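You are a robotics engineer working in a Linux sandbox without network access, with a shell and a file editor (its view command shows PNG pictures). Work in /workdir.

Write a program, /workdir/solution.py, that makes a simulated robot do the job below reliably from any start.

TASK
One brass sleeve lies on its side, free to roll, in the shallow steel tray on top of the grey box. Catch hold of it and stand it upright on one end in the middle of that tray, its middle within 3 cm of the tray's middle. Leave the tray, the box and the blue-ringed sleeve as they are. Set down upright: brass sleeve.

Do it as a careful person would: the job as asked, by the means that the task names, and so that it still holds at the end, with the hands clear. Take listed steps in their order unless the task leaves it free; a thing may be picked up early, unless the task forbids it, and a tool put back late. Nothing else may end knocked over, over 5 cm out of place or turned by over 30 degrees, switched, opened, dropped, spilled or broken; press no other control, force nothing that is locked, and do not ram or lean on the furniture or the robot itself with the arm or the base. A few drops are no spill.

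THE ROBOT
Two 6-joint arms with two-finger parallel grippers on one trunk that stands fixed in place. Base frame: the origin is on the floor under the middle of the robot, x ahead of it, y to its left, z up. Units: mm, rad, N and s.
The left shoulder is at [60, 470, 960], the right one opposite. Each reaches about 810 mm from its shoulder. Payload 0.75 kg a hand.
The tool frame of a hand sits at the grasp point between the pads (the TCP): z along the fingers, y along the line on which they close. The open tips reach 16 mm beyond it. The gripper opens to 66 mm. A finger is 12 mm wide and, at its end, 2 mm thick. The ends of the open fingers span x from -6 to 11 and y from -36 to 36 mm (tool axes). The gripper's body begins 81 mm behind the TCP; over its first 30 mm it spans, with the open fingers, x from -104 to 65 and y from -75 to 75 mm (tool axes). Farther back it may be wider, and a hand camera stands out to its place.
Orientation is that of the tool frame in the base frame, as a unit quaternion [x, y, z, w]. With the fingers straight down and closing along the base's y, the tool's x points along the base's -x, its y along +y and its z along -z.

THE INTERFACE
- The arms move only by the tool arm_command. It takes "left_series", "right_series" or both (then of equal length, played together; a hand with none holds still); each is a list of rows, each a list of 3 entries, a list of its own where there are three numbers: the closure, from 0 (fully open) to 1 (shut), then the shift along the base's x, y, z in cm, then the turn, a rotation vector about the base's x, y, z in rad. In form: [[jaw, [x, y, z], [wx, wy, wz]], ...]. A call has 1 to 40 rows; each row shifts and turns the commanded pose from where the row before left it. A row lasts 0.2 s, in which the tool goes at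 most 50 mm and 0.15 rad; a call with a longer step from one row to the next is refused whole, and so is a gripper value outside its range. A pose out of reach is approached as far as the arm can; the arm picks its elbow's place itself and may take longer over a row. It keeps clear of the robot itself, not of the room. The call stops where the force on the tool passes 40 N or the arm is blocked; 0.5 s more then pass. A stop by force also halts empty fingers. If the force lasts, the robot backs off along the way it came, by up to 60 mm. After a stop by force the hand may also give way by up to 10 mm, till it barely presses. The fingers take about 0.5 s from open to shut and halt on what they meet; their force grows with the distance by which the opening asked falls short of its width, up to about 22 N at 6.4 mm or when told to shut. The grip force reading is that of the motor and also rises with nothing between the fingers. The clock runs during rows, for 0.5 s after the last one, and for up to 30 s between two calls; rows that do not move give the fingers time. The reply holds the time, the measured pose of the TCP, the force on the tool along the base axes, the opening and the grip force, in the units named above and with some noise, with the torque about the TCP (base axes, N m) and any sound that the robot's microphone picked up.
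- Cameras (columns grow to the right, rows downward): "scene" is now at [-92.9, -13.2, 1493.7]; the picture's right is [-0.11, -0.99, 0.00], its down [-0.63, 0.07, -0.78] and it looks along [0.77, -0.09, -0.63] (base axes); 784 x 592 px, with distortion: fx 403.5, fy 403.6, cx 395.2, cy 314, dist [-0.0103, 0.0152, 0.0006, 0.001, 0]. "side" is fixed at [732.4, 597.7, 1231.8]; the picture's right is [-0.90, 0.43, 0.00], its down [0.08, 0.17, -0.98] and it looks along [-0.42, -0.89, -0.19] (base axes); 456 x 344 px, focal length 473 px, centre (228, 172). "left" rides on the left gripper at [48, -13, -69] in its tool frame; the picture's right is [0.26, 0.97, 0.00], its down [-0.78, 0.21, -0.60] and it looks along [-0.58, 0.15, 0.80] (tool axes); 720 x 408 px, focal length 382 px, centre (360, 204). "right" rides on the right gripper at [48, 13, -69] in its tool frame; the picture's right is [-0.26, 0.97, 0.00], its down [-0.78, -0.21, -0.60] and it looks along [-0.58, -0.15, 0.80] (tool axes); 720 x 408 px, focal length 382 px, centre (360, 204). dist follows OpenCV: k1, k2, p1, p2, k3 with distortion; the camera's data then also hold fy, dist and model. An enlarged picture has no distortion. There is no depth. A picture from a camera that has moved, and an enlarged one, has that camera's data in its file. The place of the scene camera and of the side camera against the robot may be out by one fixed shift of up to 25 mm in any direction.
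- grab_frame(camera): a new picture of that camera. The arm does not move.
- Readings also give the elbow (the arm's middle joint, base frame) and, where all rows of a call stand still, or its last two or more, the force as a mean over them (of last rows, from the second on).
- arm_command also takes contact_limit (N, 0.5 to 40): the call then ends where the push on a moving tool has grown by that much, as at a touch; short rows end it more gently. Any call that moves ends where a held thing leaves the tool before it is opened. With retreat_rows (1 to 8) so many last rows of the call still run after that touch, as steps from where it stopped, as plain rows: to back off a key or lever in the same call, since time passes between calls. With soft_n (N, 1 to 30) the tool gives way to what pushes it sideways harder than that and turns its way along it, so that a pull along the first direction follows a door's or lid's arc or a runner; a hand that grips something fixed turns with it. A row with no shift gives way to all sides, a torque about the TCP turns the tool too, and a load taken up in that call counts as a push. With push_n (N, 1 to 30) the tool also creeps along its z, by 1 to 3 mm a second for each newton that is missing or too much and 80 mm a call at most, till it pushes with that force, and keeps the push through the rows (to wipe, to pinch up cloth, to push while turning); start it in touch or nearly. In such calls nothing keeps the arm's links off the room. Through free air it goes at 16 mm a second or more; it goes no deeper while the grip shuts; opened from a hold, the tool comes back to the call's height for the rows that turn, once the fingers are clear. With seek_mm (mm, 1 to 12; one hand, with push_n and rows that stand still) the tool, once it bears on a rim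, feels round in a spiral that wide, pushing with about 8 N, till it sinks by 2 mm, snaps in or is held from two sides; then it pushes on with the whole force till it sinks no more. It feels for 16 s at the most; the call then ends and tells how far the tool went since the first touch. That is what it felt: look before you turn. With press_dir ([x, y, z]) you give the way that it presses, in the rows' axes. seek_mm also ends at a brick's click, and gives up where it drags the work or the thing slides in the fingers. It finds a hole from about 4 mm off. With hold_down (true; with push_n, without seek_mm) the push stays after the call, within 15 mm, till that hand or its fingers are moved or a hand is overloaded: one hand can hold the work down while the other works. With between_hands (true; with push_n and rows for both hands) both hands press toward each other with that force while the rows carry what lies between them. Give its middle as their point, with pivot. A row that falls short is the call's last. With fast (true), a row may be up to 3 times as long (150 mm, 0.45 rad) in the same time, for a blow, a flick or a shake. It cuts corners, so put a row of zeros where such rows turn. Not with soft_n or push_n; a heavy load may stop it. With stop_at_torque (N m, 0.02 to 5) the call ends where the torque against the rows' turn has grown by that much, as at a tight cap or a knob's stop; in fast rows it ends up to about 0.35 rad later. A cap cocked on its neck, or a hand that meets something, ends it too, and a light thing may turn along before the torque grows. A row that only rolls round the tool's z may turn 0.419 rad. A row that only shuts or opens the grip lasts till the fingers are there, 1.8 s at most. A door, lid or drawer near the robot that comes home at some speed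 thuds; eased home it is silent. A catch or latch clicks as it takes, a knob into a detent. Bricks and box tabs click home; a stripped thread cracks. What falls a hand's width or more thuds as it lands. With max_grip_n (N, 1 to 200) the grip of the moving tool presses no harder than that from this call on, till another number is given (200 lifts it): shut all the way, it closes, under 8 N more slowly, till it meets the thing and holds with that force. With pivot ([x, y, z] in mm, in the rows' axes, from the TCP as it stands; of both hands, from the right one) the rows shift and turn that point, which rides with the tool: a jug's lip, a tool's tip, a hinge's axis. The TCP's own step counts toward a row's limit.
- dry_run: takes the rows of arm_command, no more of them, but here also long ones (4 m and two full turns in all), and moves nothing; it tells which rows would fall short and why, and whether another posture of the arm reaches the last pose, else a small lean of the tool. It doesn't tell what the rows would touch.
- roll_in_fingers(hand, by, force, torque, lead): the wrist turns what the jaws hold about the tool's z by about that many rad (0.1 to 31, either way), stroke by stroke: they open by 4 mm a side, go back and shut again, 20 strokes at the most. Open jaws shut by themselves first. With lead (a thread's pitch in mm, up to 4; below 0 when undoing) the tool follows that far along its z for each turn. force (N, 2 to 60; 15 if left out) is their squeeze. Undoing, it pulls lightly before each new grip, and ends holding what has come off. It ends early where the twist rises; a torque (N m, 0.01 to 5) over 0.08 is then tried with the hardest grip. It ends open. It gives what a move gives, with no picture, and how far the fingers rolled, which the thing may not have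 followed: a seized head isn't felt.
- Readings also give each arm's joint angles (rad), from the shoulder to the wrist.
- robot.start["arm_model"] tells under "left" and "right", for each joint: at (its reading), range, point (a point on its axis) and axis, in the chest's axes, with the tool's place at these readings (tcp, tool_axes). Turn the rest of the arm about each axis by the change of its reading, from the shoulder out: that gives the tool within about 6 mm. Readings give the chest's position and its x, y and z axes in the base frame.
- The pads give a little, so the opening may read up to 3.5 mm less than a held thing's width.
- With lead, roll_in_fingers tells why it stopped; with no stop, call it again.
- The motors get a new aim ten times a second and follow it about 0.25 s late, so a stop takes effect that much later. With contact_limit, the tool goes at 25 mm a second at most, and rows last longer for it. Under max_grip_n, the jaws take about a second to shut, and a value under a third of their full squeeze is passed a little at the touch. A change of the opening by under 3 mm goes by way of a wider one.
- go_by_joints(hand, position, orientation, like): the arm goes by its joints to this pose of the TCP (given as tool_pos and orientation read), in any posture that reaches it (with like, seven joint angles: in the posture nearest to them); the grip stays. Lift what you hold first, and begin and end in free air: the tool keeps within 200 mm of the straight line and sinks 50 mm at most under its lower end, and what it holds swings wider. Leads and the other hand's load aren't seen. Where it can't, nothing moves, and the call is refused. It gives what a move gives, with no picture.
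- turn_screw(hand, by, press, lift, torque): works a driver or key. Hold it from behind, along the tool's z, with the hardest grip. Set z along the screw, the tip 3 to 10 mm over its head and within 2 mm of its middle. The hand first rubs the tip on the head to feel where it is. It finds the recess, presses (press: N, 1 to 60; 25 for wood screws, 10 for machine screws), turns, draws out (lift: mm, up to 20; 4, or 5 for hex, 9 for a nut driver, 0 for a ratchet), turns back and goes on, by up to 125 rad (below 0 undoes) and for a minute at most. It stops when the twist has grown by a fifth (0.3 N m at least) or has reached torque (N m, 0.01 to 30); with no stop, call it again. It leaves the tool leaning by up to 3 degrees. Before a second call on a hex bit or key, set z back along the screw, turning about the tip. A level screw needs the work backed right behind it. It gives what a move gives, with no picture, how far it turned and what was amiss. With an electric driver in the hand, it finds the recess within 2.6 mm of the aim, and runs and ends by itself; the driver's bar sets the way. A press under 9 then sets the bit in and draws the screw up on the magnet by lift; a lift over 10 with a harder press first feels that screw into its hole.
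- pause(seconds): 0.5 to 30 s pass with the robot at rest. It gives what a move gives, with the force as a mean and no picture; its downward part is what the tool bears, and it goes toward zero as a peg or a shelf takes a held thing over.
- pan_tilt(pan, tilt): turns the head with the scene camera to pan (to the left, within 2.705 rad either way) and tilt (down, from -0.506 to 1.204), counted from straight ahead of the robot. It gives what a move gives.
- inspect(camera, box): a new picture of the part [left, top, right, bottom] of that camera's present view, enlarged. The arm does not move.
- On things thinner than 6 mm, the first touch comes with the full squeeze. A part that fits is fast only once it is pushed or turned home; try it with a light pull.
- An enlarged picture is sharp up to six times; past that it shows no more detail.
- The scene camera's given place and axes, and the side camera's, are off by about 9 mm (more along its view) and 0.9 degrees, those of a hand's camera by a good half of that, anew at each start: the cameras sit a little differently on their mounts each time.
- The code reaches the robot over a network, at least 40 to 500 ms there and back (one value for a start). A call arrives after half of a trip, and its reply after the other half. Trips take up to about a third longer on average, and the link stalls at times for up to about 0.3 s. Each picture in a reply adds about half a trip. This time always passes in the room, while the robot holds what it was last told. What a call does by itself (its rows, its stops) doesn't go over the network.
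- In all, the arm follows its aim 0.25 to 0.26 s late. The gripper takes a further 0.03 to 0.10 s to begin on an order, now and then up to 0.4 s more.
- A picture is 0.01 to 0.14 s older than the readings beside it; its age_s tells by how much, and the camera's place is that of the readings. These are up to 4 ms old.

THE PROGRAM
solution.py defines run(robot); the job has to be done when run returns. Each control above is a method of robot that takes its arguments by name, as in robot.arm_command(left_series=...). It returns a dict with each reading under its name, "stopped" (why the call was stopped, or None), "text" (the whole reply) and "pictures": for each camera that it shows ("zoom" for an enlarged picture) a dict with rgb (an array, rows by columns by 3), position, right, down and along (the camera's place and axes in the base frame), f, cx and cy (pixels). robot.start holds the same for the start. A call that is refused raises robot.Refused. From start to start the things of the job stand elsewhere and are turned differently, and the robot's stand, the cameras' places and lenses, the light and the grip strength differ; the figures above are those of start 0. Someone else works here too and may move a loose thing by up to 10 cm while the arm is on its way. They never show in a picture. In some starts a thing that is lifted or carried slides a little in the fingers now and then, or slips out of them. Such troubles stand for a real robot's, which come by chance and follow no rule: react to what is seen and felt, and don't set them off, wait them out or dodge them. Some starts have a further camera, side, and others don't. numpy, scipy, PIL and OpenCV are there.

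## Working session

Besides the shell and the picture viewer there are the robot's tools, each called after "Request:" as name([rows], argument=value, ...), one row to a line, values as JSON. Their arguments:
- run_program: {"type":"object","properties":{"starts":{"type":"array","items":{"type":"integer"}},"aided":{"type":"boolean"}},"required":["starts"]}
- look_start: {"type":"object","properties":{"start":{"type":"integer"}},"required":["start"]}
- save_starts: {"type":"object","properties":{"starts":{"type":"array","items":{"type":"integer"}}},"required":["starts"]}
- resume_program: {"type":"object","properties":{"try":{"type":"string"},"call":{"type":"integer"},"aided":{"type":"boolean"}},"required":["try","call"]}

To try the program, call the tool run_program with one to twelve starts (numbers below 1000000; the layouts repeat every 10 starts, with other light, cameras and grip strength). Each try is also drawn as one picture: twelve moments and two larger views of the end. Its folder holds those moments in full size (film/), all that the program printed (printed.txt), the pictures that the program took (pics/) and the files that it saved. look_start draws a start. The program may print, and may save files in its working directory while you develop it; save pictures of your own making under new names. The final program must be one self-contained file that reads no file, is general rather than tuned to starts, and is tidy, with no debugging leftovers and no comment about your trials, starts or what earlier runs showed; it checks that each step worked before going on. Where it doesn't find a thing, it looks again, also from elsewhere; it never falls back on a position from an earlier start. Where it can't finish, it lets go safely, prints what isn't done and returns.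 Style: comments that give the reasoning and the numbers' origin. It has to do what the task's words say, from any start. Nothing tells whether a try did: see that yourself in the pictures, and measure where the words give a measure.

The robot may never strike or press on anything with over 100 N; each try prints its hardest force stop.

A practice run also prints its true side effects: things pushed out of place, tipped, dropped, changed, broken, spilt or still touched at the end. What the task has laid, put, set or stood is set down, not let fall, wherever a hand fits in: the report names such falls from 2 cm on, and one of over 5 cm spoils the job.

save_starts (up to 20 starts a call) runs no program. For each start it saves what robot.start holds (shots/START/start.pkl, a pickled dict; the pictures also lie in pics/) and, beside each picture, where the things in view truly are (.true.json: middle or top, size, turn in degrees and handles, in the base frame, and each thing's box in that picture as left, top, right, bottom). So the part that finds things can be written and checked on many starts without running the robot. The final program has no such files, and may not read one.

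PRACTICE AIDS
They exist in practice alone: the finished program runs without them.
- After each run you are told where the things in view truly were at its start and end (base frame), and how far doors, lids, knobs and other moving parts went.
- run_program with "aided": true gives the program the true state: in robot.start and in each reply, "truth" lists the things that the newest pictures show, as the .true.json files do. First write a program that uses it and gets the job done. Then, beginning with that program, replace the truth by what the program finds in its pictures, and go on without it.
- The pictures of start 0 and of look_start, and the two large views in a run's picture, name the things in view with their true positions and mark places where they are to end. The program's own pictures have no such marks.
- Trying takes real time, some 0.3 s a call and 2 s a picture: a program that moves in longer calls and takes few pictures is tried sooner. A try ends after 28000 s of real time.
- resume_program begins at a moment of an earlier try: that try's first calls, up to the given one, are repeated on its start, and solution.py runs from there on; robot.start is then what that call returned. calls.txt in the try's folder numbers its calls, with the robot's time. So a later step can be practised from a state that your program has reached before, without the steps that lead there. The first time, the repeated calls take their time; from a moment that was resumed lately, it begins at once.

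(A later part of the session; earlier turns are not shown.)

Request:
run_program(starts=[0,10,30,5,15,8,18,38,9,19], aided=true)

```text
start 0: the program ran to its end; ended at 101 s after 50 calls; force stops 0; side effects: none; picture: runs/020_start0/film.png
truly, at the start (base frame, mm): brass sleeve middle [515.0, 19.0, 1010.0], turned -90.0 degrees; blank tray top [570.0, 19.0, 983.0], turned -90.0 degrees; steel tray middle [570.0, 19.0, 990.0], turned -90.0 degrees; box lid middle [570.0, 19.0, 967.0], turned 0.0 degrees; shipping box middle [570.0, 19.0, 911.0], turned 0.0 degrees
truly, at the end (base frame, mm): brass sleeve middle [565.0, 21.0, 1017.0], turned 36.0 degrees; blank tray top [570.0, 19.0, 983.0], turned -90.0 degrees; steel tray middle [570.0, 19.0, 990.0], turned -90.0 degrees; box lid middle [570.0, 19.0, 967.0], turned 0.0 degrees
truly, parts that move: parts scale tare button slides from 0 (shut) to 2 (open) mm: -0 at the start, -0 to -0 on the way, -0 at the end; slide back button slides from 0 (shut) to 4 (open) mm: -0 at the start, -0 to -0 on the way, -0 at the end
err [-73.7 -14.6  60.1] turn [ 0.9 -0.8 -0.8] share 0.36 0.9s
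    @46 TRAY [558.4  18.7 986.9] err [-11.6  -0.3   3.9] turn [ 1.2  0.1 -0.5] share 0.58 1.1s
    @46 TRAY [558.7  18.8 986.7] err [-11.3  -0.2   3.7] turn [ 1.3  0.1 -0.5] share 0.58 0.8s
    @46 IN_TRAY [ 553.7   20.2 1020.3] tilt 1 yaw -87 rel [-5.   2.1 33.5] relerr [-0.   0.1 -0.5] share 0.62 TRUE [-5.  2. 34.] tilt 0 err [-11.3  -0.8   3.3] 0.6s
The sleeve stands 5 mm from the tray's middle.
Done.
END [-5.  2. 34.] tilt 0.0
.                                                                                                                                                                                                                                                                                                                                                                                                                                                                                                                                                                                                                                                                                                                                                                                                                                                                                                                                                                                                                                                                                                                                                                                                                                                                                                                                                                                                                                                                                                                                                                                                                                                                                                                                                                                                                                                                                                                                                                                                                                            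                                    .

start 10: the program ran to its end; ended at 353 s after 183 calls; force stops 0; side effects: none; picture: runs/020_start10/film.png
truly, at the start (base frame, mm): brass sleeve middle [515.0, 19.0, 1010.0], turned -90.0 degrees; blank tray top [570.0, 19.0, 983.0], turned -90.0 degrees; steel tray middle [570.0, 19.0, 990.0], turned -90.0 degrees; box lid middle [570.0, 19.0, 967.0], turned 0.0 degrees; shipping box middle [570.0, 19.0, 911.0], turned 0.0 degrees
truly, at the end (base frame, mm): brass sleeve middle [565.0, 13.0, 1017.0], turned 118.0 degrees; blank tray top [570.0, 19.0, 983.0], turned -90.0 degrees; steel tray middle [570.0, 19.0, 990.0], turned -90.0 degrees; box lid middle [570.0, 19.0, 967.0], turned 0.0 degrees
truly, parts that move: parts scale tare button slides from 0 (shut) to 2 (open) mm: -0 at the start, -0 to -0 on the way, -0 at the end; slide back button slides from 0 (shut) to 4 (open) mm: -0 at the start, -0 to -0 on the way, -0 at the end
 err [ 16.3  20.6 -26. ] turn [ 1.1 -0.1  0.8] share 0.54 1.1s
    @179 TRAY [586.5  39.6 956.9] err [ 16.5  20.6 -26.1] turn [ 1.1 -0.2  0.8] share 0.54 1.0s
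    @179 TRAY [586.4  39.6 956.9] err [ 16.4  20.6 -26.1] turn [ 1.1 -0.2  0.8] share 0.54 1.0s
    @179 IN_TRAY [582.   32.8 990.3] tilt 1 yaw 82 rel [-4.5 -6.2 33.5] relerr [ 0.5 -0.2 -0.5] share 0.62 TRUE [-5. -6. 34.] tilt 0 err [ 17.   19.8 -26.7] 1.1s
The sleeve stands 8 mm from the tray's middle.
Done.
END [-5. -6. 34.] tilt 0.0
.                                                                                                                                                                                                                                                                                                                                                                                                                                                                                                                                                                                                                                                                                                                                                                                                                                                                                                                                                                                                                                                                                                                                                                                                                                                                                                                                                                                                                                                                                                                                                                                                                                                                                                                                                                                                                                                                                                                                                                                                                                                                                .

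start 30: the program ran to its end; ended at 222 s after 115 calls; force stops 1, the hardest at 40 N; side effects: none; picture: runs/020_start30/film.png
truly, at the start (base frame, mm): brass sleeve middle [515.0, 19.0, 1010.0], turned -90.0 degrees; blank tray top [570.0, 19.0, 983.0], turned -90.0 degrees; steel tray middle [570.0, 19.0, 990.0], turned -90.0 degrees; box lid middle [570.0, 19.0, 967.0], turned 0.0 degrees; shipping box middle [570.0, 19.0, 911.0], turned 0.0 degrees
truly, at the end (base frame, mm): brass sleeve middle [564.0, 20.0, 1017.0], turned -80.0 degrees; blank tray top [570.0, 18.0, 983.0], turned -90.0 degrees; steel tray middle [570.0, 18.0, 990.0], turned -90.0 degrees; box lid middle [570.0, 19.0, 967.0], turned 0.0 degrees
truly, parts that move: parts scale tare button slides from 0 (shut) to 2 (open) mm: -0 at the start, -0 to -0 on the way, -0 at the end; slide back button slides from 0 (shut) to 4 (open) mm: -0 at the start, -0 to -0 on the way, -0 at the end
9 1059.8] err [-77.4  -1.1  76.8] turn [0.5 0.  0.7] share 0.33 1.1s
    @111 TRAY [581.6  38.9 985. ] err [11.6 20.9  2. ] turn [ 0.6 -0.5  0.8] share 0.52 1.0s
    @111 TRAY [581.5  38.9 985. ] err [11.5 20.9  2. ] turn [ 0.6 -0.4  0.8] share 0.52 1.2s
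    @111 IN_TRAY [ 574.5   40.2 1018.4] tilt 1 yaw 53 rel [-6.8  1.7 33.5] relerr [-0.8 -0.3 -0.5] share 0.58 TRUE [-6.  2. 34.] tilt 0 err [10.5 20.2  1.4] 1.0s
The sleeve stands 7 mm from the tray's middle.
Done.
END [-6.  2. 34.] tilt 0.0
.                                                                                                                                                                                                                                                                                                                                                                                                                                                                                                                                                                                                                                                                                                                                                                                                                                                                                                                                                                                                                                                                                                                                                                                                                                                                                                                                                                                                                                                                                                                                                                                                                                                                                                                                                                                                                                                                                                                                                                                                                                                                                .

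start 5: the program ran to its end; ended at 100 s after 50 calls; force stops 0; side effects: none; picture: runs/020_start5/film.png
truly, at the start (base frame, mm): brass sleeve middle [515.0, 33.0, 1010.0], turned -90.0 degrees; blank tray top [570.0, 33.0, 983.0], turned -90.0 degrees; steel tray middle [570.0, 33.0, 990.0], turned -90.0 degrees; box lid middle [570.0, 33.0, 967.0], turned 0.0 degrees; shipping box middle [570.0, 33.0, 911.0], turned 0.0 degrees
truly, at the end (base frame, mm): brass sleeve middle [571.0, 36.0, 1017.0], turned 61.0 degrees; blank tray top [570.0, 33.0, 983.0], turned -90.0 degrees; steel tray middle [570.0, 33.0, 990.0], turned -90.0 degrees; box lid middle [570.0, 33.0, 967.0], turned 0.0 degrees
truly, parts that move: parts scale tare button slides from 0 (shut) to 2 (open) mm: -0 at the start, -0 to -0 on the way, -0 at the end; slide back button slides from 0 (shut) to 4 (open) mm: -0 at the start, -0 to -0 on the way, -0 at the end; slide out button slides from 0 (shut) to 4 (open) mm: -0 at the start, -0 to -0 on the way, -0 at the end
err [-188.3  -40.5   87.9] turn [-0.9 -0.  -0.6] share 0.35 1.1s
    @48 TRAY [559.4  18.9 960.4] err [-10.6 -14.1 -22.6] turn [-1.  -0.1 -0.8] share 0.48 1.0s
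    @48 TRAY [559.4  18.8 960.4] err [-10.6 -14.2 -22.6] turn [-0.9 -0.1 -0.8] share 0.48 0.9s
    @48 IN_TRAY [560.3  22.4 993.9] tilt 1 yaw -83 rel [ 0.9  3.  33.5] relerr [-0.1  0.  -0.5] share 0.63 TRUE [ 1.  3. 34.] tilt 0 err [-10.7 -13.6 -23.1] 0.9s
The sleeve stands 3 mm from the tray's middle.
Done.
END [ 1.  3. 34.] tilt 0.0
.                                                                                                                                                                                                                                                                                                                                                                                                                                                                                                                                                                                                                                                                                                                                                                                                                                                                                                                                                                                                                                                                                                                                                                                                                                                                                                                                                                                                                                                                                                                                                                                                                                                                                                                                                                                                                                                                                                                                                                                                                                                                                .

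start 15: the program ran to its end; ended at 107 s after 49 calls; force stops 0; side effects: none; picture: runs/020_start15/film.png
truly, at the start (base frame, mm): brass sleeve middle [515.0, 33.0, 1010.0], turned -90.0 degrees; blank tray top [570.0, 33.0, 983.0], turned -90.0 degrees; steel tray middle [570.0, 33.0, 990.0], turned -90.0 degrees; box lid middle [570.0, 33.0, 967.0], turned 0.0 degrees; shipping box middle [570.0, 33.0, 911.0], turned 0.0 degrees
truly, at the end (base frame, mm): brass sleeve middle [571.0, 27.0, 1017.0], turned 71.0 degrees; blank tray top [570.0, 33.0, 983.0], turned -90.0 degrees; steel tray middle [570.0, 33.0, 990.0], turned -90.0 degrees; box lid middle [570.0, 33.0, 967.0], turned 0.0 degrees
truly, parts that move: parts scale tare button slides from 0 (shut) to 2 (open) mm: -0 at the start, -0 to -0 on the way, -0 at the end; slide back button slides from 0 (shut) to 4 (open) mm: -0 at the start, -0 to -0 on the way, -0 at the end; slide out button slides from 0 (shut) to 4 (open) mm: -0 at the start, -0 to -0 on the way, -0 at the end
 err [-18.9  -8.7  -0.6] turn [ 0.2 -0.  -0.6] share 0.57 1.3s
    @46 TRAY [551.1  24.3 982.3] err [-18.9  -8.7  -0.7] turn [ 0.2 -0.  -0.6] share 0.57 1.2s
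    @46 TRAY [551.3  24.3 982.2] err [-18.7  -8.7  -0.8] turn [ 0.2 -0.1 -0.6] share 0.57 1.2s
    @46 IN_TRAY [ 552.4   18.8 1015.7] tilt 0 yaw 76 rel [ 1.2 -5.4 33.5] relerr [ 0.2  0.6 -0.5] share 0.65 TRUE [ 1. -6. 34.] tilt 0 err [-18.6  -8.2  -1.3] 1.0s
The sleeve stands 6 mm from the tray's middle.
Done.
END [ 1. -6. 34.] tilt 0.0
.                                                                                                                                                                                                                                                                                                                                                                                                                                                                                                                                                                                                                                                                                                                                                                                                                                                                                                                                                                                                                                                                                                                                                                                                                                                                                                                                                                                                                                                                                                                                                                                                                                                                                                                                                                                                                                                                                                                                                                                                                                                                                .

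start 8: the program ran to its end; ended at 89 s after 52 calls; force stops 0; side effects: none; picture: runs/020_start8/film.png
truly, at the start (base frame, mm): brass sleeve middle [515.0, 81.0, 1010.0], turned -90.0 degrees; blank tray top [570.0, 81.0, 983.0], turned -90.0 degrees; steel tray middle [570.0, 81.0, 990.0], turned -90.0 degrees; box lid middle [570.0, 81.0, 967.0], turned 0.0 degrees; shipping box middle [570.0, 81.0, 911.0], turned 0.0 degrees
truly, at the end (base frame, mm): brass sleeve middle [570.0, 88.0, 1017.0], turned 70.0 degrees; blank tray top [570.0, 81.0, 983.0], turned -90.0 degrees; steel tray middle [570.0, 81.0, 990.0], turned -90.0 degrees; box lid middle [570.0, 81.0, 967.0], turned 0.0 degrees; shipping box middle [570.0, 81.0, 911.0], turned 0.0 degrees
truly, parts that move: parts scale tare button slides from 0 (shut) to 2 (open) mm: -0 at the start, -0 to -0 on the way, -0 at the end; slide back button slides from 0 (shut) to 4 (open) mm: -0 at the start, -0 to -0 on the way, -0 at the end
 1031. ] err [-66.7 -20.7  48. ] turn [ 0.5 -0.   0.5] share 0.36 1.2s
    @49 TRAY [580.2  85.8 962.2] err [ 10.2   4.8 -20.8] turn [0.8 0.1 0.9] share 0.63 0.9s
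    @49 TRAY [580.5  85.8 962. ] err [ 10.5   4.8 -21. ] turn [0.8 0.1 0.9] share 0.63 0.9s
    @49 IN_TRAY [579.8  91.9 995.6] tilt 1 yaw -85 rel [-0.6  6.6 33.5] relerr [-0.6 -0.4 -0.5] share 0.62 TRUE [ 0.  7. 34.] tilt 0 err [  9.8   3.9 -21.4] 1.0s
The sleeve stands 7 mm from the tray's middle.
Done.
END [ 0.  7. 34.] tilt 0.0
.                                                                                                                                                                                                                                                                                                                                                                                                                                                                                                                                                                                                                                                                                                                                                                                                                                                                                                                                                                                                                                                                                                                                                                                                                                                                                                                                                                                                                                                                                                                                                                                                                                                                                                                                                                                                                                                                                                                                                                                                                                                                                .

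start 18: the program ran to its end; ended at 100 s after 47 calls; force stops 0; side effects: none; picture: runs/020_start18/film.png
truly, at the start (base frame, mm): brass sleeve middle [515.0, 81.0, 1010.0], turned -90.0 degrees; blank tray top [570.0, 81.0, 983.0], turned -90.0 degrees; steel tray middle [570.0, 81.0, 990.0], turned -90.0 degrees; box lid middle [570.0, 81.0, 967.0], turned 0.0 degrees; shipping box middle [570.0, 81.0, 911.0], turned 0.0 degrees
truly, at the end (base frame, mm): brass sleeve middle [570.0, 82.0, 1017.0], turned 67.0 degrees; blank tray top [570.0, 81.0, 983.0], turned -90.0 degrees; steel tray middle [570.0, 81.0, 990.0], turned -90.0 degrees; box lid middle [570.0, 81.0, 967.0], turned 0.0 degrees; shipping box middle [570.0, 81.0, 911.0], turned 0.0 degrees
truly, parts that move: parts scale tare button slides from 0 (shut) to 2 (open) mm: -0 at the start, -0 to -0 on the way, -0 at the end; slide back button slides from 0 (shut) to 4 (open) mm: -0 at the start, -0 to -0 on the way, -0 at the end; slide out button slides from 0 (shut) to 4 (open) mm: -0 at the start, -0 to -0 on the way, -0 at the end
98.4 1021.4] err [-35.   17.4  38.4] turn [1.2 1.1 1.2] share 0.40 1.2s
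    @45 TRAY [580.4 114.8 985.4] err [10.4 33.8  2.4] turn [ 0.9 -0.3  0.7] share 0.61 1.2s
    @45 TRAY [580.5 114.8 985.3] err [10.5 33.8  2.3] turn [ 0.9 -0.3  0.7] share 0.61 1.0s
    @45 IN_TRAY [ 581.4  115.3 1018.9] tilt 1 yaw 71 rel [ 1.   1.  33.5] relerr [ 1.  -0.  -0.5] share 0.63 TRUE [ 0.  1. 34.] tilt 0 err [11.4 33.3  1.9] 1.0s
The sleeve stands 1 mm from the tray's middle.
Done.
END [ 0.  1. 34.] tilt 0.0
.                                                                                                                                                                                                                                                                                                                                                                                                                                                                                                                                                                                                                                                                                                                                                                                                                                                                                                                                                                                                                                                                                                                                                                                                                                                                                                                                                                                                                                                                                                                                                                                                                                                                                                                                                                                                                                                                                                                                                                                                                                                      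                          .

start 38: the program ran to its end; ended at 92 s after 51 calls; force stops 0; side effects: none; picture: runs/020_start38/film.png
truly, at the start (base frame, mm): brass sleeve middle [515.0, 81.0, 1010.0], turned -90.0 degrees; blank tray top [570.0, 81.0, 983.0], turned -90.0 degrees; steel tray middle [570.0, 81.0, 990.0], turned -90.0 degrees; box lid middle [570.0, 81.0, 967.0], turned 0.0 degrees; shipping box middle [570.0, 81.0, 911.0], turned 0.0 degrees
truly, at the end (base frame, mm): brass sleeve middle [568.0, 81.0, 1017.0], turned 57.0 degrees; blank tray top [570.0, 81.0, 983.0], turned -90.0 degrees; steel tray middle [570.0, 81.0, 990.0], turned -90.0 degrees; box lid middle [570.0, 81.0, 967.0], turned 0.0 degrees; shipping box middle [570.0, 81.0, 911.0], turned 0.0 degrees
truly, parts that move: parts scale tare button slides from 0 (shut) to 2 (open) mm: -0 at the start, -0 to -0 on the way, -0 at the end; slide back button slides from 0 (shut) to 4 (open) mm: -0 at the start, -0 to -0 on the way, -0 at the end
 0.026 1.843 0.714] lead [  7 -14  -5   3   7  16] F16 o 66.1 
    @46 TRAY [575.6  65.5 982.6] err [  5.6 -15.5  -0.4] turn [ 0.4 -0.6 -0.1] share 0.50 0.8s
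    @46 TRAY [575.8  65.5 982.5] err [  5.8 -15.5  -0.5] turn [ 0.4 -0.6 -0.1] share 0.51 0.8s
    @46 IN_TRAY [ 572.6   65.3 1016. ] tilt 1 yaw 35 rel [-2.8  0.1 33.5] relerr [-0.8  0.1 -0.5] share 0.54 TRUE [-2.  0. 34.] tilt 0 err [  4.6 -15.7  -1. ] 0.6s
The sleeve stands 3 mm from the tray's middle.
Done.
END [-2.  0. 34.] tilt 0.0
.                                                                                                                                                                                                                                                                                                                                                                                                                                                                                                                                                                                                                                                                                                                                                                                                                                                                                                                                                                                                                                                                                                                                                                                                                                                                                                                                                                                                                                                                                                                                                                                                                                                                                                                                                                                                                                                                                                                                                                                                                                                                                .

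start 9: the program ran to its end; ended at 96 s after 49 calls; force stops 0; side effects: none; picture: runs/020_start9/film.png
truly, at the start (base frame, mm): brass sleeve middle [515.0, 22.0, 1010.0], turned -90.0 degrees; blank tray top [570.0, 22.0, 983.0], turned -90.0 degrees; steel tray middle [570.0, 22.0, 990.0], turned -90.0 degrees; box lid middle [570.0, 22.0, 967.0], turned 0.0 degrees; shipping box middle [570.0, 22.0, 911.0], turned 0.0 degrees
truly, at the end (base frame, mm): brass sleeve middle [570.0, 24.0, 1017.0], turned 43.0 degrees; blank tray top [570.0, 22.0, 983.0], turned -90.0 degrees; steel tray middle [570.0, 22.0, 990.0], turned -90.0 degrees; box lid middle [570.0, 22.0, 967.0], turned 0.0 degrees
truly, parts that move: parts scale tare button slides from 0 (shut) to 2 (open) mm: -0 at the start, -0 to -0 on the way, -0 at the end; slide back button slides from 0 (shut) to 4 (open) mm: -0 at the start, -0 to -0 on the way, -0 at the end; slide out button slides from 0 (shut) to 4 (open) mm: -0 at the start, -0 to -0 on the way, -0 at the end
err [ 16.7 -16.  -14.1] turn [-0.2 -0.2 -0.1] share 0.48 1.1s
    @47 TRAY [586.8   6.  968.8] err [ 16.8 -16.  -14.2] turn [-0.2 -0.2 -0.1] share 0.48 0.9s
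    @47 TRAY [587.    6.  968.7] err [ 17.  -16.  -14.3] turn [-0.2 -0.2 -0.1] share 0.48 1.1s
    @47 IN_TRAY [ 585.     8.3 1002.4] tilt 0 yaw -40 rel [-1.6  2.2 33.5] relerr [-1.6  0.2 -0.5] share 0.58 TRUE [ 0.  2. 34.] tilt 0 err [ 15.  -15.7 -14.6] 1.0s
The sleeve stands 3 mm from the tray's middle.
Done.
END [ 0.  2. 34.] tilt 0.0
.                                                                                                                                                                                                                                                                                                                                                                                                                                                                                                                                                                                                                                                                                                                                                                                                                                                                                                                                                                                                                                                                                                                                                                                                                                                                                                                                                                                                                                                                                                                                                                                                                                                                                                                                                                                                                                                                                                                                                                                                                                                                                .

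start 19: the program ran to its end; ended at 107 s after 57 calls; force stops 0; side effects: none; picture: runs/020_start19/film.png
truly, at the start (base frame, mm): brass sleeve middle [515.0, 22.0, 1010.0], turned -90.0 degrees; blank tray top [570.0, 22.0, 983.0], turned -90.0 degrees; steel tray middle [570.0, 22.0, 990.0], turned -90.0 degrees; box lid middle [570.0, 22.0, 967.0], turned 0.0 degrees; shipping box middle [570.0, 22.0, 911.0], turned 0.0 degrees
truly, at the end (base frame, mm): brass sleeve middle [570.0, 23.0, 1017.0], turned 40.0 degrees; blank tray top [570.0, 22.0, 983.0], turned -90.0 degrees; steel tray middle [570.0, 22.0, 990.0], turned -90.0 degrees; box lid middle [570.0, 22.0, 967.0], turned 0.0 degrees
truly, parts that move: parts scale tare button slides from 0 (shut) to 2 (open) mm: -0 at the start, -0 to -0 on the way, -0 at the end; slide back button slides from 0 (shut) to 4 (open) mm: -0 at the start, -0 to -0 on the way, -0 at the end; slide out button slides from 0 (shut) to 4 (open) mm: -0 at the start, -0 to -0 on the way, -0 at the end
err [ 11.9 -13.7  -9.5] turn [ 0.2  0.3 -0.5] share 0.57 0.9s
    @55 TRAY [581.9   8.3 973.5] err [ 11.9 -13.7  -9.5] turn [ 0.2  0.3 -0.5] share 0.57 1.2s
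    @55 TRAY [582.    8.3 973.4] err [ 12.  -13.7  -9.6] turn [ 0.3  0.3 -0.5] share 0.57 1.1s
    @55 IN_TRAY [ 582.4    9.3 1007. ] tilt 0 yaw -37 rel [ 0.3  1.1 33.5] relerr [ 0.3  0.1 -0.5] share 0.62 TRUE [ 0.  1. 34.] tilt 0 err [ 12.4 -13.7 -10. ] 0.7s
The sleeve stands 1 mm from the tray's middle.
Done.
END [ 0.  1. 34.] tilt 0.0
.                                                                                                                                                                                                                                                                                                                                                                                                                                                                                                                                                                                                                                                                                                                                                                                                                                                                                                                                                                                                                                                                                                                                                                                                                                                                                                                                                                                                                                                                                                                                                                                                                                                                                                                                                                                                                                                                                                                                                                                                                                                                                .
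```

```bash
cd /workdir && python summ.py 020 && ls runs | tail -15 && wc -l src/*.py && cat build.py
```

```text
020_start0 @[-55. 0. 27.]tilt 90 yaw -1 | left heading -1 slope 48 lean -6 clear 7.6 stretch 0.932 | H[7.9 0.2 6.7]50 t90 | PRELUDE slip at 0.26 None 51.8 [-8. 17. 41.] [-0.2 0.3 0.9] | H[31.8 0.3 16.5]48 t0 | H[30.6 1.1 17.8]44 t4 | @[-5. 2. 34.]tilt 1 yaw -87 | Done. | END [-5. 2. 34.] tilt 0.0 | min shares 0.34 0.58 0.42 0.64 0.42 looks 5
020_start5 @[-55. 0. 27.]tilt 90 yaw -0 | left heading -0 slope 48 lean -3 clear 8.7 stretch 0.929 | H[7. 0.1 7.4]49 t89 | H[9. 0.1 6.8]47 t5 | @[1. 3. 34.]tilt 1 yaw -83 | Done. | END [1. 3. 34.] tilt 0.0 | min shares 0.35 0.55 0.64 0.47 0.48 looks 7
020_start8 @[-55. 0. 27.]tilt 90 yaw 1 | left heading 1 slope 48 lean 0 clear 9.8 stretch 0.879 | H[7.2 -0.1 8.4]49 t90 | H[7.6 -0. 8.4]48 t1 | @[0. 7. 34.]tilt 1 yaw -85 | Done. | END [0. 7. 34.] tilt 0.0 | min shares 0.30 0.58 0.47 0.52 0.51 looks 7
020_start9 @[-55. 0. 27.]tilt 90 yaw -0 | left heading -0 slope 51 lean -12 clear 4.1 stretch 0.952 | H[6.4 0.3 7.9]50 t89 | H[6.7 0.3 8.1]50 t1 | @[0. 2. 34.]tilt 0 yaw -40 | Done. | END [0. 2. 34.] tilt 0.0 | min shares 0.33 0.55 0.49 0.60 0.50 looks 5
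020_start10 @[-55. 0. 27.]tilt 90 yaw 1 | left heading 1 slope 48 lean -3 clear 8.7 stretch 0.930 | H[6.9 0.1 8.6]50 t89 | PRELUDE slip at 0.19 stopped in row 4 (left hand): the held thing left the tool; the commanded pose is now the measured one 43.6 [-15. -29. 27.] [0.9 0.4 0. ] | !24 turn_upright stopped in row 4 (left hand): the held thing left the tool;  | Setback: slipped out of the fingers. | @[-12. -36. 27.]tilt 89 yaw 25 | right BELOW heading 25 slope 42 lean 3 clear 7.7 stretch 0.942 | @[-38. -6. 27.]tilt 90 yaw 17 | left heading 17 slope 48 lean -18 clear 1.3 stretch 0.954 | H[9.2 0. 4.7]49 t89 | !91 turn_upright stopped in row 7 (left hand): the held thing left the tool;  | Setback: slipped out of the fingers. | @[36. 53. 27.]tilt 89 yaw -55 | left heading -55 slope 48 lean 6 clear 7.6 stretch 0.938 | H[9.6 0.2 5.5]51 t88 | !129 turn_upright stopped in row 3 (left hand): the held thing left the tool;  | !130 turn_upright/set_jaws stopped in row 1 (left hand): the held thing left the tool;  | Setback: slipped out of the fingers. | @[1. 66. 27.]tilt 89 yaw -74 | left heading -74 slope 48 lean 3 clear 8.7 stretch 0.934 | H[7.7 -0.1 4.8]52 t89 | H[8. -0.1 5.1]52 t4 | @[-5. -6. 34.]tilt 1 yaw 82 | Done. | END [-5. -6. 34.] tilt 0.0 | min shares 0.31 0.43 0.48 0.54 0.52 looks 28
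020_start15 @[-55. 0. 27.]tilt 90 yaw -1 | left heading -1 slope 48 lean 0 clear 9.8 stretch 0.934 | H[5.5 0.2 10.1]49 t90 | H[5.9 0.2 10.3]49 t2 | @[1. -6. 34.]tilt 0 yaw 76 | Done. | END [1. -6. 34.] tilt 0.0 | min shares 0.57 0.65 0.44 0.66 0.62 looks 6
020_start18 @[-55. 0. 27.]tilt 90 yaw 0 | left heading 0 slope 48 lean 0 clear 9.8 stretch 0.861 | H[8.2 0.1 7.9]49 t90 | H[8.6 0. 8.1]48 t2 | @[0. 1. 34.]tilt 1 yaw 71 | Done. | END [0. 1. 34.] tilt 0.0 | min shares 0.36 0.54 0.52 0.52 0.43 looks 5
020_start19 @[-55. 0. 27.]tilt 90 yaw -1 | left heading -1 slope 51 lean -12 clear 4.1 stretch 0.947 | H[6.6 0. 7.9]51 t89 | H[6.8 -0. 8.1]50 t2 | @[0. 1. 34.]tilt 0 yaw -37 | Done. | END [0. 1. 34.] tilt 0.0 | min shares 0.35 0.58 0.43 0.50 0.51 looks 6
020_start30 @[-55. 0. 27.]tilt 89 yaw 0 | left heading 0 slope 48 lean -3 clear 8.7 stretch 0.938 | H[7.1 0.3 7.3]49 t89 | PRELUDE slip at 0.61 stopped in row 3 (left hand): the held thing left the tool; the commanded pose is now the measured one 44.3 [-30. -73. 27.] [-1. -0.2 0. ] | !23 turn_upright stopped in row 3 (left hand): the held thing left the tool;  | Setback: slipped out of the fingers. | @[-30. -73. 27.]tilt 90 yaw 14 | right BELOW heading 14 slope 42 lean -12 clear 1.2 stretch 0.940 | @[-36. -7. 27.]tilt 90 yaw 17 | left heading 17 slope 48 lean -18 clear 1.3 stretch 0.965 | H[7.1 0.1 7.3]47 t89 | !91 turn_upright stopped in row 6 (left hand): the force on the tool passed i | H[7.4 0.1 7.9]43 t3 | @[-6. 2. 34.]tilt 1 yaw 53 | Done. | END [-6. 2. 34.] tilt 0.0 | min shares 0.30 0.46 0.44 0.36 0.44 looks 16
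020_start38 @[-55. 0. 27.]tilt 89 yaw -0 | left heading -0 slope 48 lean 0 clear 9.8 stretch 0.908 | H[7.5 0.1 6.8]48 t89 | PRELUDE slip at 0.45 None 53.8 [-2. 9. 39.] [-0.2 0.2 1. ] | H[20.9 0.1 21.3]48 t1 | H[21.6 0.1 21.8]45 t2 | @[-2. 0. 34.]tilt 1 yaw 35 | Done. | END [-2. 0. 34.] tilt 0.0 | min shares 0.45 0.50 0.67 0.62 0.48 looks 5
019_start24
019_start31
019_start33
019_start35
019_start39
020_start0
020_start10
020_start15
020_start18
020_start19
020_start30
020_start38
020_start5
020_start8
020_start9
  142 src/1_head.py
  363 src/2_vision.py
  224 src/3_arm.py
  156 src/4_plan.py
  235 src/5_job.py
 1120 total
import sys,glob
parts=[open(f).read().rstrip('\n')+'\n' for f in sorted(glob.glob('src/*.py'))]
text='\n\n'.join(parts)+''.join(open(f).read() for f in sys.argv[1:])
compile(text,'solution.py','exec');open('solution.py','w').write(text);print(len(text.split('\n')),'lines')
```

```bash
cd /workdir && cat src/1_head.py src/2_vision.py
```

```text
"""Stand the brass sleeve upright in the middle of the steel tray.

The arms cannot reach the tray with the fingers straight down, and a level hand
would lie on the tray's rim. So the hand grips the lying sleeve across its
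diameter with the fingers sloping at about 45 degrees: half a turn of the wrist
then brings the sleeve upright, with the fingers at the same slope.

The head camera finds tray and sleeve and judges the result. All that needs
millimetres is measured by the hand's camera against the fingertips and the
tray's rim, since neither the cameras' mounts nor the arm's readings are exact.

Units are mm and rad. Points in a picture are complex: column + 1j * row.
"""
import itertools
from typing import NamedTuple

import cv2
import numpy as np
from scipy.optimize import least_squares
from scipy.spatial.transform import Rotation

UP = np.array([0.0, 0.0, 1.0])
LEVEL = np.array([1.0, 1.0, 0.0])
DEGREE = np.pi / 180

# The sleeve measures 53.4 x 67 mm and has a bore of 40 mm.
RADIUS, BORE_RADIUS, HALF_LENGTH = 26.7, 20.0, 33.5

# The tray measures 190 x 215 mm outside. These give the middle line of its rim,
# from the middle of its floor.
RIM_HALF = np.array([94.0, 106.5])
RIM_HEIGHT = 18.0

# From the gripper's data: the full opening, and the tips' reach beyond the TCP.
OPEN_GAP, TIP_Z = 66.0, 16.0


class Setback(Exception):
    """A step has not worked; the job goes on from a fresh look."""


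# ---------------------------------------------------------------- geometry

def length(vectors):
    return np.linalg.norm(vectors, axis=-1)


def unit(vectors):
    return vectors / np.maximum(length(vectors), 1e-9)[..., None]


def rotation(vectors):
    return Rotation.from_rotvec(vectors).as_matrix()


def rotation_vector(matrix):
    return Rotation.from_matrix(matrix).as_rotvec()


class Pose(NamedTuple):
    """A frame, or a stack of frames: its origin, and its axes as columns."""
    place: np.ndarray
    axes: np.ndarray

    def carry(self, points):
        """Where points that are given in this frame lie."""
        return points @ np.swapaxes(self.axes, -1, -2) + self.place[..., None, :]

    def outward(self, thing):
        """A pose or sleeve that is given in this frame, as seen from outside."""
        return type(thing)(self.place + self.axes @ thing[0], self.axes @ thing[1])

    def inward(self, thing):
        """A pose or sleeve as seen from this frame."""
        return type(thing)(self.axes.T @ (thing[0] - self.place), self.axes.T @ thing[1])

    def shifted(self, shift):
        return Pose(self.place + shift, self.axes)

    def pick(self, index):
        return Pose(self.place[index], self.axes[index])


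class Sleeve(NamedTuple):
    middle: np.ndarray
    axis: np.ndarray

    @property
    def tilt(self):
        return np.arccos(min(abs(self.axis[2]), 1))

    @property
    def upright(self):
        return self.tilt < 45 * DEGREE

    @property
    def bottom(self):
        """Height of its lowest point."""
        return self.middle[2] - HALF_LENGTH * np.cos(self.tilt) - RADIUS * np.sin(self.tilt)


def finger_section(gap, side, back):
    """Corners of a finger's cross-section, `back` mm behind its tip (tool frame).

    They come as inner -x, inner +x, outer +x, outer -x. The taper is that of
    the fingers' outline in the hand cameras' pictures.
    """
    half_width = 5.0 + 0.26 * back
    inner, outer = gap / 2 + 0.06 * back, gap / 2 + 2.2 + 0.32 * back
    corners = (-half_width, inner), (half_width, inner), (half_width, outer), (-half_width, outer)
    return np.array([[x, side * y, TIP_Z - back] for x, y in corners])


def finger(gap, side):
    return np.vstack([finger_section(gap, side, back) for back in range(0, 71, 5)])


def rounded_rectangle(half, corner, height):
    """A closed line of 99 even steps around the tray's middle."""
    points = []
    for quarter, signs in enumerate([(1, 1), (-1, 1), (-1, -1), (1, -1)]):
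        angles = (quarter + np.linspace(0, 1, 5)) * np.pi / 2
        points.extend((half - corner) * signs + corner * np.c_[np.cos(angles), np.sin(angles)])
    points = np.array(points + points[:1])
    run = np.r_[0, np.cumsum(length(np.diff(points, axis=0)))]
    even = np.linspace(0, run[-1], 100)
    return np.c_[np.interp(even, run, points[:, 0]), np.interp(even, run, points[:, 1]),
                 np.full(even.size, height)]


# The tray gleams where its steel bends: along the rim, and along the foot of its walls.
RIM = rounded_rectangle(RIM_HALF, 12, RIM_HEIGHT - 1.5)
FOOT = rounded_rectangle(RIM_HALF - 3, 6, 1.5)

# What of a hand may meet the tray (tool frame): the fingers, open and on the
# sleeve; then the corners of their rails, of the camera and of the housing.
HAND = np.vstack([finger(gap, side) for gap in (OPEN_GAP, 2 * RADIUS) for side in (1, -1)]
                 + [[x, side * y, z] for side in (1, -1) for x, y, z in (
                     (30, 75, -81), (-30, 75, -81), (58, 25, -61), (68, 25, -79),
                     (-105, 21, -96), (-117, 21, -122))])


# ------------------------------------------------------------------ seeing
# Each thing is found by moving a model of it until the model's lines lie on
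# lines of the picture. A "field" holds, for each pixel, a complex number with
# the strength (about 1 at best) and the direction of the line there.

# A fit counts from this share of its model's lines. Faint and burnt-out stretches
# keep a right one to about a half; stray lines give a wrong one under a third.
LEAST_SHARE = 0.3


def blur(image, sigma):
    if np.iscomplexobj(image):
        return blur(image.real, sigma) + 1j * blur(image.imag, sigma)
    return cv2.GaussianBlur(np.ascontiguousarray(image, np.float32), (0, 0), sigma)


def widen(field, sigma):
    """A field whose lines, 3 px wide, are felt from afar with the same strength."""
    return blur(field, sigma) * np.float32(sigma / 1.3) if sigma else field


def dilate(image, size):
    return cv2.dilate(image.astype(np.float32), np.ones((size, size), np.uint8))


def gradient(image):
    down, right = np.gradient(image)
    return right + 1j * down


def sample(image, points):
    """The image at these points (a 2-D array); zero outside the picture."""
    if np.iscomplexobj(image):
        pairs = np.ascontiguousarray(image, np.complex64).view(np.float32)
        return sample(pairs.reshape(*image.shape, 2), points).view(np.complex64)[..., 0]
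    return cv2.remap(np.asarray(image, np.float32), points.real.astype(np.float32),
                     points.imag.astype(np.float32), cv2.INTER_LINEAR)


def path_lengths(paths):
    return np.abs(np.diff(paths)).sum(axis=-1)


def support(field, paths, order):
    """How many pixels of each path run along lines of the field.

    Order 1 is for borders that have an inside, order 2 for lines that may be
    run either way (their field holds twice the angle); order 0 ignores direction.
    """
    steps = np.diff(paths.astype(np.complex64), axis=-1)
    lengths = np.abs(steps) + np.float32(1e-6)
    values = sample(field, paths[:, :-1] + steps / 2)
    return ((np.conj(values) * (steps / lengths) ** order).real * lengths).sum(axis=-1)


def grid(*values):
    return np.array(list(itertools.product(*values)), float)


def best_of(score, candidates, count):
    values = np.concatenate([score(candidates[first:first + 2000])
                             for first in range(0, len(candidates), 2000)])
    return candidates[np.argsort(-values)[:count]]


def climb(score, starts, spread):
    """Climb from each start to its summit by an evolution strategy.

    Each cloud of trials takes on the shape of its best steps, so it follows the
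    narrow ridges along which, say, distance and tilt make up for each other.
    """
    rounds, brood, parents = 15, 108, 18
    random = np.random.default_rng(0)
    middles = np.array(starts, float)
    count, size = middles.shape
    shapes = np.tile(np.diag(np.square(spread)), (count, 1, 1))
    for _ in range(rounds):
        steps = random.standard_normal((count, brood, size))
        steps = steps @ np.linalg.cholesky(shapes).swapaxes(1, 2)
        values = score((middles[:, None] + steps).reshape(-1, size)).reshape(count, brood)
        best = np.take_along_axis(steps, np.argsort(-values)[:, :parents, None], axis=1)
        shapes = 0.5 * shapes + 0.55 * best.swapaxes(1, 2) @ best / parents
        middles += best.mean(axis=1)
    return middles


def refine(scores, trials, spread, keep):
    """The best parameters (as one row), found under ever sharper scores.

    `spread` is about the trials' spacing; the best `keep` of them are followed up.
    """
    for score in scores:
        trials = climb(score, best_of(score, trials, keep), spread)
        spread, keep = 0.6 * np.array(spread), max(keep // 2, 2)
    return best_of(scores[-1], trials, 1)


def camera_pose(picture):
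    axes = np.array([picture["right"], picture["down"], picture["along"]], float)
    return Pose(np.array(picture["position"], float), axes.T)


class View:
    """A picture, and the pose of its camera in the frame that we measure in."""

    def __init__(self, picture, camera, cast=None):
        self.camera = camera
        self.focal = picture["f"]
        self.centre = picture["cx"] - 0.5 + 1j * (picture["cy"] - 0.5)
        self.colour = blur(np.asarray(picture["rgb"]), 1.1)
        self.light = np.log(self.colour.mean(axis=2) + 20)
        self.free = np.ones(self.light.shape, np.float32)
        # The log of red and green over blue is about 0.2 on brass and 0 on grey, once
        # the camera's cast is taken off. A wide view is mostly grey: its median is that cast.
        yellow = np.log(self.colour + 8) @ np.array([0.6, 0.4, -1], np.float32)
        usable = (self.colour.max(axis=2) < 245) & (self.light >= np.median(self.light))
        self.cast = np.median(yellow[usable] if usable.any() else yellow) if cast is None else cast
        self.yellow = yellow - self.cast

    def project(self, points):
        local = (points - self.camera.place) @ self.camera.axes
        scale = self.focal / np.maximum(local[..., 2], 5)
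        return self.centre + scale * (local[..., 0] + 1j * local[..., 1])

    def ray(self, pixel):
        slope = (pixel - self.centre) / self.focal
        return self.camera.axes @ unit(np.array([slope.real, slope.imag, 1]))

    def hide(self, points):
        """Leave out the part of the picture that a convex body covers."""
        pixels = self.project(points)
        hull = cv2.convexHull(np.c_[pixels.real, pixels.imag].round().astype(np.int32))
        cv2.fillConvexPoly(self.free, hull, 0)
        cv2.polylines(self.free, [hull], True, 0, 9)

    def brass_borders(self):
        """Field of order 1. Dark parts and burnt-out highlights have no sure colour."""
        lit = np.clip((self.colour.mean(axis=2) - 10) / 55, 0, 1)
        brass = np.clip(self.yellow * lit, 0, 0.19) / 0.16
        unburnt = np.clip((250 - self.colour.min(axis=2)) / 20, 0, 1)
        return 3.3j * gradient(blur(brass, 0.7)) * unburnt * self.free

    def dark_borders(self):
        """Field of order 1, whose inside is the darker side."""
        slope = gradient(self.light)
        return 1j * slope / (dilate(np.abs(slope), 9) + 0.05)

    def edges(self):
        """Field of order 2, in which a faint edge counts nearly as a strong one."""
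        slope = gradient(self.light)
        return -(slope / (dilate(np.abs(slope), 7) + 0.008)) ** 2 * self.free

    def bright_lines(self):
        """Field of order 2: thin lines that are brighter than both their sides."""
        bend = gradient(gradient(blur(self.light, 1.0)))
        twice = bend / (np.abs(bend) + 1e-9)
        across = 4j * np.sqrt(twice)
        rows, columns = np.indices(self.light.shape)
        pixels = columns + 1j * rows
        sides = np.maximum(sample(self.light, pixels + across), sample(self.light, pixels - across))
        height = np.maximum(self.light - sides - 0.005, 0)
        return twice * height / (dilate(height, 5) + 0.03) * self.free


def fit_camera_shift(view):
    """How far a hand's camera sits off its given place, and the share of the fit.

    The view is in the tool's frame and shows the open fingertips. The mount is off
    by some 5 mm, along its view by up to 15; its half degree of turn comes to
    under 1 mm at the fingers and is taken up by the shift.
    """
    outlines = np.array([np.r_[finger_section(OPEN_GAP, side, 20)[:1],
                               finger_section(OPEN_GAP, side, 0)[:3],
                               finger_section(OPEN_GAP, side, 20)[2:3]][::side]
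                         for side in (1, -1)])
    outlines = np.concatenate([np.linspace(outlines[:, k], outlines[:, k + 1], steps, axis=1)
                               for k, steps in enumerate((10, 8, 2, 10))], axis=1)

    def scorer(field):
        def share(shifts):
            tips = [view.project(outline - shifts[:, None]) for outline in outlines]
            return sum(support(field, tip, 1) for tip in tips) / sum(map(path_lengths, tips))
        return share

    scores = [scorer(widen(view.dark_borders(), sigma)) for sigma in (3, 0)]
    shift = refine(scores, grid(*[np.arange(-18, 19, 1.5)] * 3), [1, 1, 1], 32)
    return shift[0], scores[-1](shift)[0]


def fit_tray(view, guess, anchor, shift_doubts, turn_doubts):
    """The tray's pose from its gleaming lines, and the share of the rim that fits.

    The doubts are three shifts, and three turns about the anchor, by each of
    which the guess may well be off.
    """
    sharp = view.bright_lines()
    # The near wall hides its own foot.
    eye = guess.inward(view.camera).place
    hidden = np.cross(np.diff(FOOT, axis=0), eye - FOOT[:-1])[:, 2] < 0
    order = np.roll(np.arange(hidden.size), -np.argmax(hidden))
    foot = FOOT[order[~hidden[order]]]

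    def poses(changes):
        turns = rotation(changes[:, 3:] @ turn_doubts)
        return Pose(anchor + changes[:, :3] @ shift_doubts + turns @ (guess.place - anchor),
                    turns @ guess.axes)

    def scorer(field, stride):
        def score(changes):
            trays = poses(changes)
            on_rim, on_foot = (support(field, view.project(trays.carry(line[::stride])), 2)
                               for line in (RIM, foot))
            # Straying by one doubt costs as much as 6 px of line: enough to settle
            # what the picture leaves open, too little to outweigh what it shows.
            return on_rim + 0.5 * on_foot - 6 * (changes ** 2).sum(axis=1)
        return score

    scores = [scorer(widen(sharp, 4.5), 3), scorer(widen(sharp, 2.2), 1), scorer(sharp, 1)]
    trials = np.random.default_rng(0).standard_normal((60000, 6))
    spread = np.r_[4 / length(shift_doubts), 0.02 / length(turn_doubts)]
    tray = poses(refine(scores, trials, np.minimum(spread, 1), 24))
    rim = view.project(tray.carry(RIM))
    return tray.pick(0), support(sharp, rim, 2)[0] / max(support(view.free, rim, 0)[0], 200)


class SleeveFinder:
    """Fits the sleeve's outline to the brass in a view, and its bore to the edges.

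    The bore matters: seen from above at a slant, a standing sleeve and one that
    lies end-on have nearly the same outline.
    """

    def __init__(self, view):
        self.view = view
        self.borders, self.edges = view.brass_borders(), view.edges()

    def lines(self, sleeves, count):
        """Outlines; and of the nearer end: how well it shows, its edge and its bore."""
        to_eye = self.view.camera.place - sleeves.middle
        along = (to_eye * sleeves.axis).sum(axis=1, keepdims=True)
        across = to_eye - along * sleeves.axis
        axis = np.where(along < 0, -sleeves.axis, sleeves.axis)
        frames = Pose(sleeves.middle,
                      np.stack([unit(across), np.cross(axis, unit(across)), axis], axis=2))

        def drawn(angle, radius, height):
            parts = np.broadcast_arrays(radius * np.cos(angle), radius * np.sin(angle), height)
            return self.view.project(frames.carry(np.stack(parts, axis=-1)))

        # The line of sight grazes the mantle at this angle from its nearest line.
        distance = length(across)[:, None]
        graze = np.arccos(RADIUS / np.maximum(distance, RADIUS))
        end_slope = (np.abs(along) - HALF_LENGTH) / np.maximum(distance, 1)
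        run = np.linspace(-1, 1, count)
        near_arc = np.where(end_slope > 0, np.pi + (np.pi - graze) * run, -graze * run)
        outline = np.hstack([drawn(graze * run, RADIUS, -HALF_LENGTH),
                             drawn(graze, RADIUS, HALF_LENGTH * run),
                             drawn(near_arc, RADIUS, HALF_LENGTH),
                             drawn(-graze, RADIUS, -HALF_LENGTH * run)])
        bore = drawn(np.linspace(-np.pi, np.pi, 2 * count), BORE_RADIUS, HALF_LENGTH)
        # Seen nearly edge-on, the end's lines fall together and must not count thrice.
        end_shows = np.clip((end_slope[:, 0] - 0.15) / 0.3, 0, 1)
        return outline, end_shows, drawn(graze * run, RADIUS, HALF_LENGTH), bore

    def scorer(self, model, sigma):
        """Score for the parameters of a model, which gives sleeves and their penalties."""
        borders, edges = widen(self.borders, sigma), widen(self.edges, sigma)

        def score(parameters):
            sleeves, penalty = model(parameters)
            outline, end_shows, end_edge, bore = self.lines(sleeves, 10 if sigma else 22)
            # Plain edges are everywhere and count less. The bore, which mirrors
            # itself, is yellower than the end around it and so has a border too.
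            outer, inner = (support(borders, line, 1) + 0.4 * support(edges, line, 2)
                            for line in (outline, bore))
            return outer + end_shows * (inner + 0.4 * support(edges, end_edge, 2)) - penalty
        return score

    def fit(self, model, trials, spread):
        """The model's best sleeve and its score; `spread` is the trials' spacing."""
        distance = length(model(trials)[0].middle.mean(axis=0) - self.view.camera.place)
        coarse = max(3.0, 2.5 * self.view.focal / distance)
        scores = [self.scorer(model, sigma) for sigma in (coarse, coarse / 2.5, 0)]
        best = refine(scores, trials, spread, 8)
        sleeves = model(best)[0]
        return Sleeve(sleeves.middle[0], sleeves.axis[0]), scores[-1](best)[0]

    def share(self, sleeve):
        """The share of this sleeve's visible outline that lies on a border of brass.

        Seen end-on, the glare of its end leaves little colour; the bore's edge then helps out.
        """
        def share_of(line, field, order):
            visible = max(support(self.view.free, line, 0)[0], path_lengths(line)[0] / 3)
            return support(widen(field, 2.5), line, order)[0] / visible

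        outline, (end_shows,), _, bore = self.lines(Sleeve(*np.array(sleeve)[:, None]), 40)
        outer, inner = share_of(outline, self.borders, 1), share_of(bore, self.edges, 2)
        return max(outer, (outer + end_shows * inner) / (1 + end_shows))

    def in_tray(self, tray):
        """The sleeve lying or standing anywhere on the tray's floor."""
        def lying(values):
            x, y, heading = values.T
            middles = tray.carry(np.c_[x, y, np.full_like(x, RADIUS)])
            return Sleeve(middles, np.c_[np.cos(heading), np.sin(heading)] @ tray.axes.T[:2]), 0

        def standing(values):
            middles = tray.carry(np.c_[values, np.full(len(values), HALF_LENGTH)])
            return Sleeve(middles, np.tile(tray.axes[:, 2], (len(values), 1))), 0

        xs, ys = (np.arange(20 - half, half - 19, 5) for half in RIM_HALF)
        headings = np.arange(0, 180, 15) * DEGREE
        fits = (self.fit(lying, grid(xs, ys, headings), [3, 3, 0.1]),
                self.fit(standing, grid(xs, ys), [3, 3]))
        return max(fits, key=lambda fit: fit[1])[0]

    def near(self, guess, distance):
        """The sleeve in any pose within about this distance and 6 degrees of the guess."""
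        doubt = np.array([distance] * 3 + [0.1] * 2)
        sideways = np.linalg.svd(guess.axis[None])[2][1:]

        def model(changes):
            sleeves = Sleeve(guess.middle + changes[:, :3],
                             unit(guess.axis + changes[:, 3:] @ sideways))
            return sleeves, 4 * ((changes / doubt) ** 2).sum(axis=1)

        trials = np.random.default_rng(0).standard_normal((8000, 5)) * doubt
        return self.fit(model, trials, [2, 2, 2, 0.04, 0.04])[0]

    def in_fingers(self, before):
        """The held sleeve (tool frame). The pads let it slide and swivel in their plane only."""
        def model(values):
            swivel, skew = values[:, 3:].T
            sleeves = Sleeve(values[:, :3], unit(np.c_[np.sin(swivel), skew, np.cos(swivel)]))
            slide = (length(sleeves.middle - before.middle)
                     + 2 * HALF_LENGTH * length(np.cross(sleeves.axis, before.axis)))
            return sleeves, slide + 4 * ((values[:, 1] / 1.5) ** 2 + (skew / 0.03) ** 2)

        # From so near, a blurred picture fits many swivels: each range gets its own search.
        xs, zs = np.arange(-32, 45, 4), np.arange(-24, 41, 4)
        fits = [self.fit(model, grid(xs, [0], zs, swivels, [0]), [2.5, 1, 2.5, 0.07, 0.02])
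                for swivels in np.split(np.arange(0, 180, 7.5) * DEGREE, 4)]
        return max(fits, key=lambda fit: fit[1])[0]


def brass_patches(view):
    """Rough places of the patches of brass in a wide view, the nearest first."""
    # Yellow paint and warning signs reach far over 0.5; dark parts have no sure colour.
    brass = (view.yellow > 0.11) & (view.yellow < 0.5) & (view.colour.mean(axis=2) > 35)
    # Drop specks, then bridge the highlight that runs along the mantle.
    brass = cv2.morphologyEx(brass.astype(np.uint8), cv2.MORPH_OPEN, np.ones((3, 3), np.uint8))
    brass = cv2.morphologyEx(brass, cv2.MORPH_CLOSE, np.ones((11, 11), np.uint8))
    patches = []
    for contour in cv2.findContours(brass, cv2.RETR_EXTERNAL, cv2.CHAIN_APPROX_SIMPLE)[0]:
        (column, row), sides, _ = cv2.minAreaRect(contour)
        ray = view.ray(column + 1j * row)
        # However it lies, the sleeve's narrowest width is its diameter. Its
        # flanks mirror the grey tray, which takes a pixel off either side.
        depth = 2 * RADIUS * view.focal / (min(sides) + 2.5)
        if max(sides) < 2.5 * min(sides):
            patches.append(view.camera.place + ray * depth / (ray @ view.camera.axes[:, 2]))
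    return sorted(patches, key=lambda place: length(place - view.camera.place))
```

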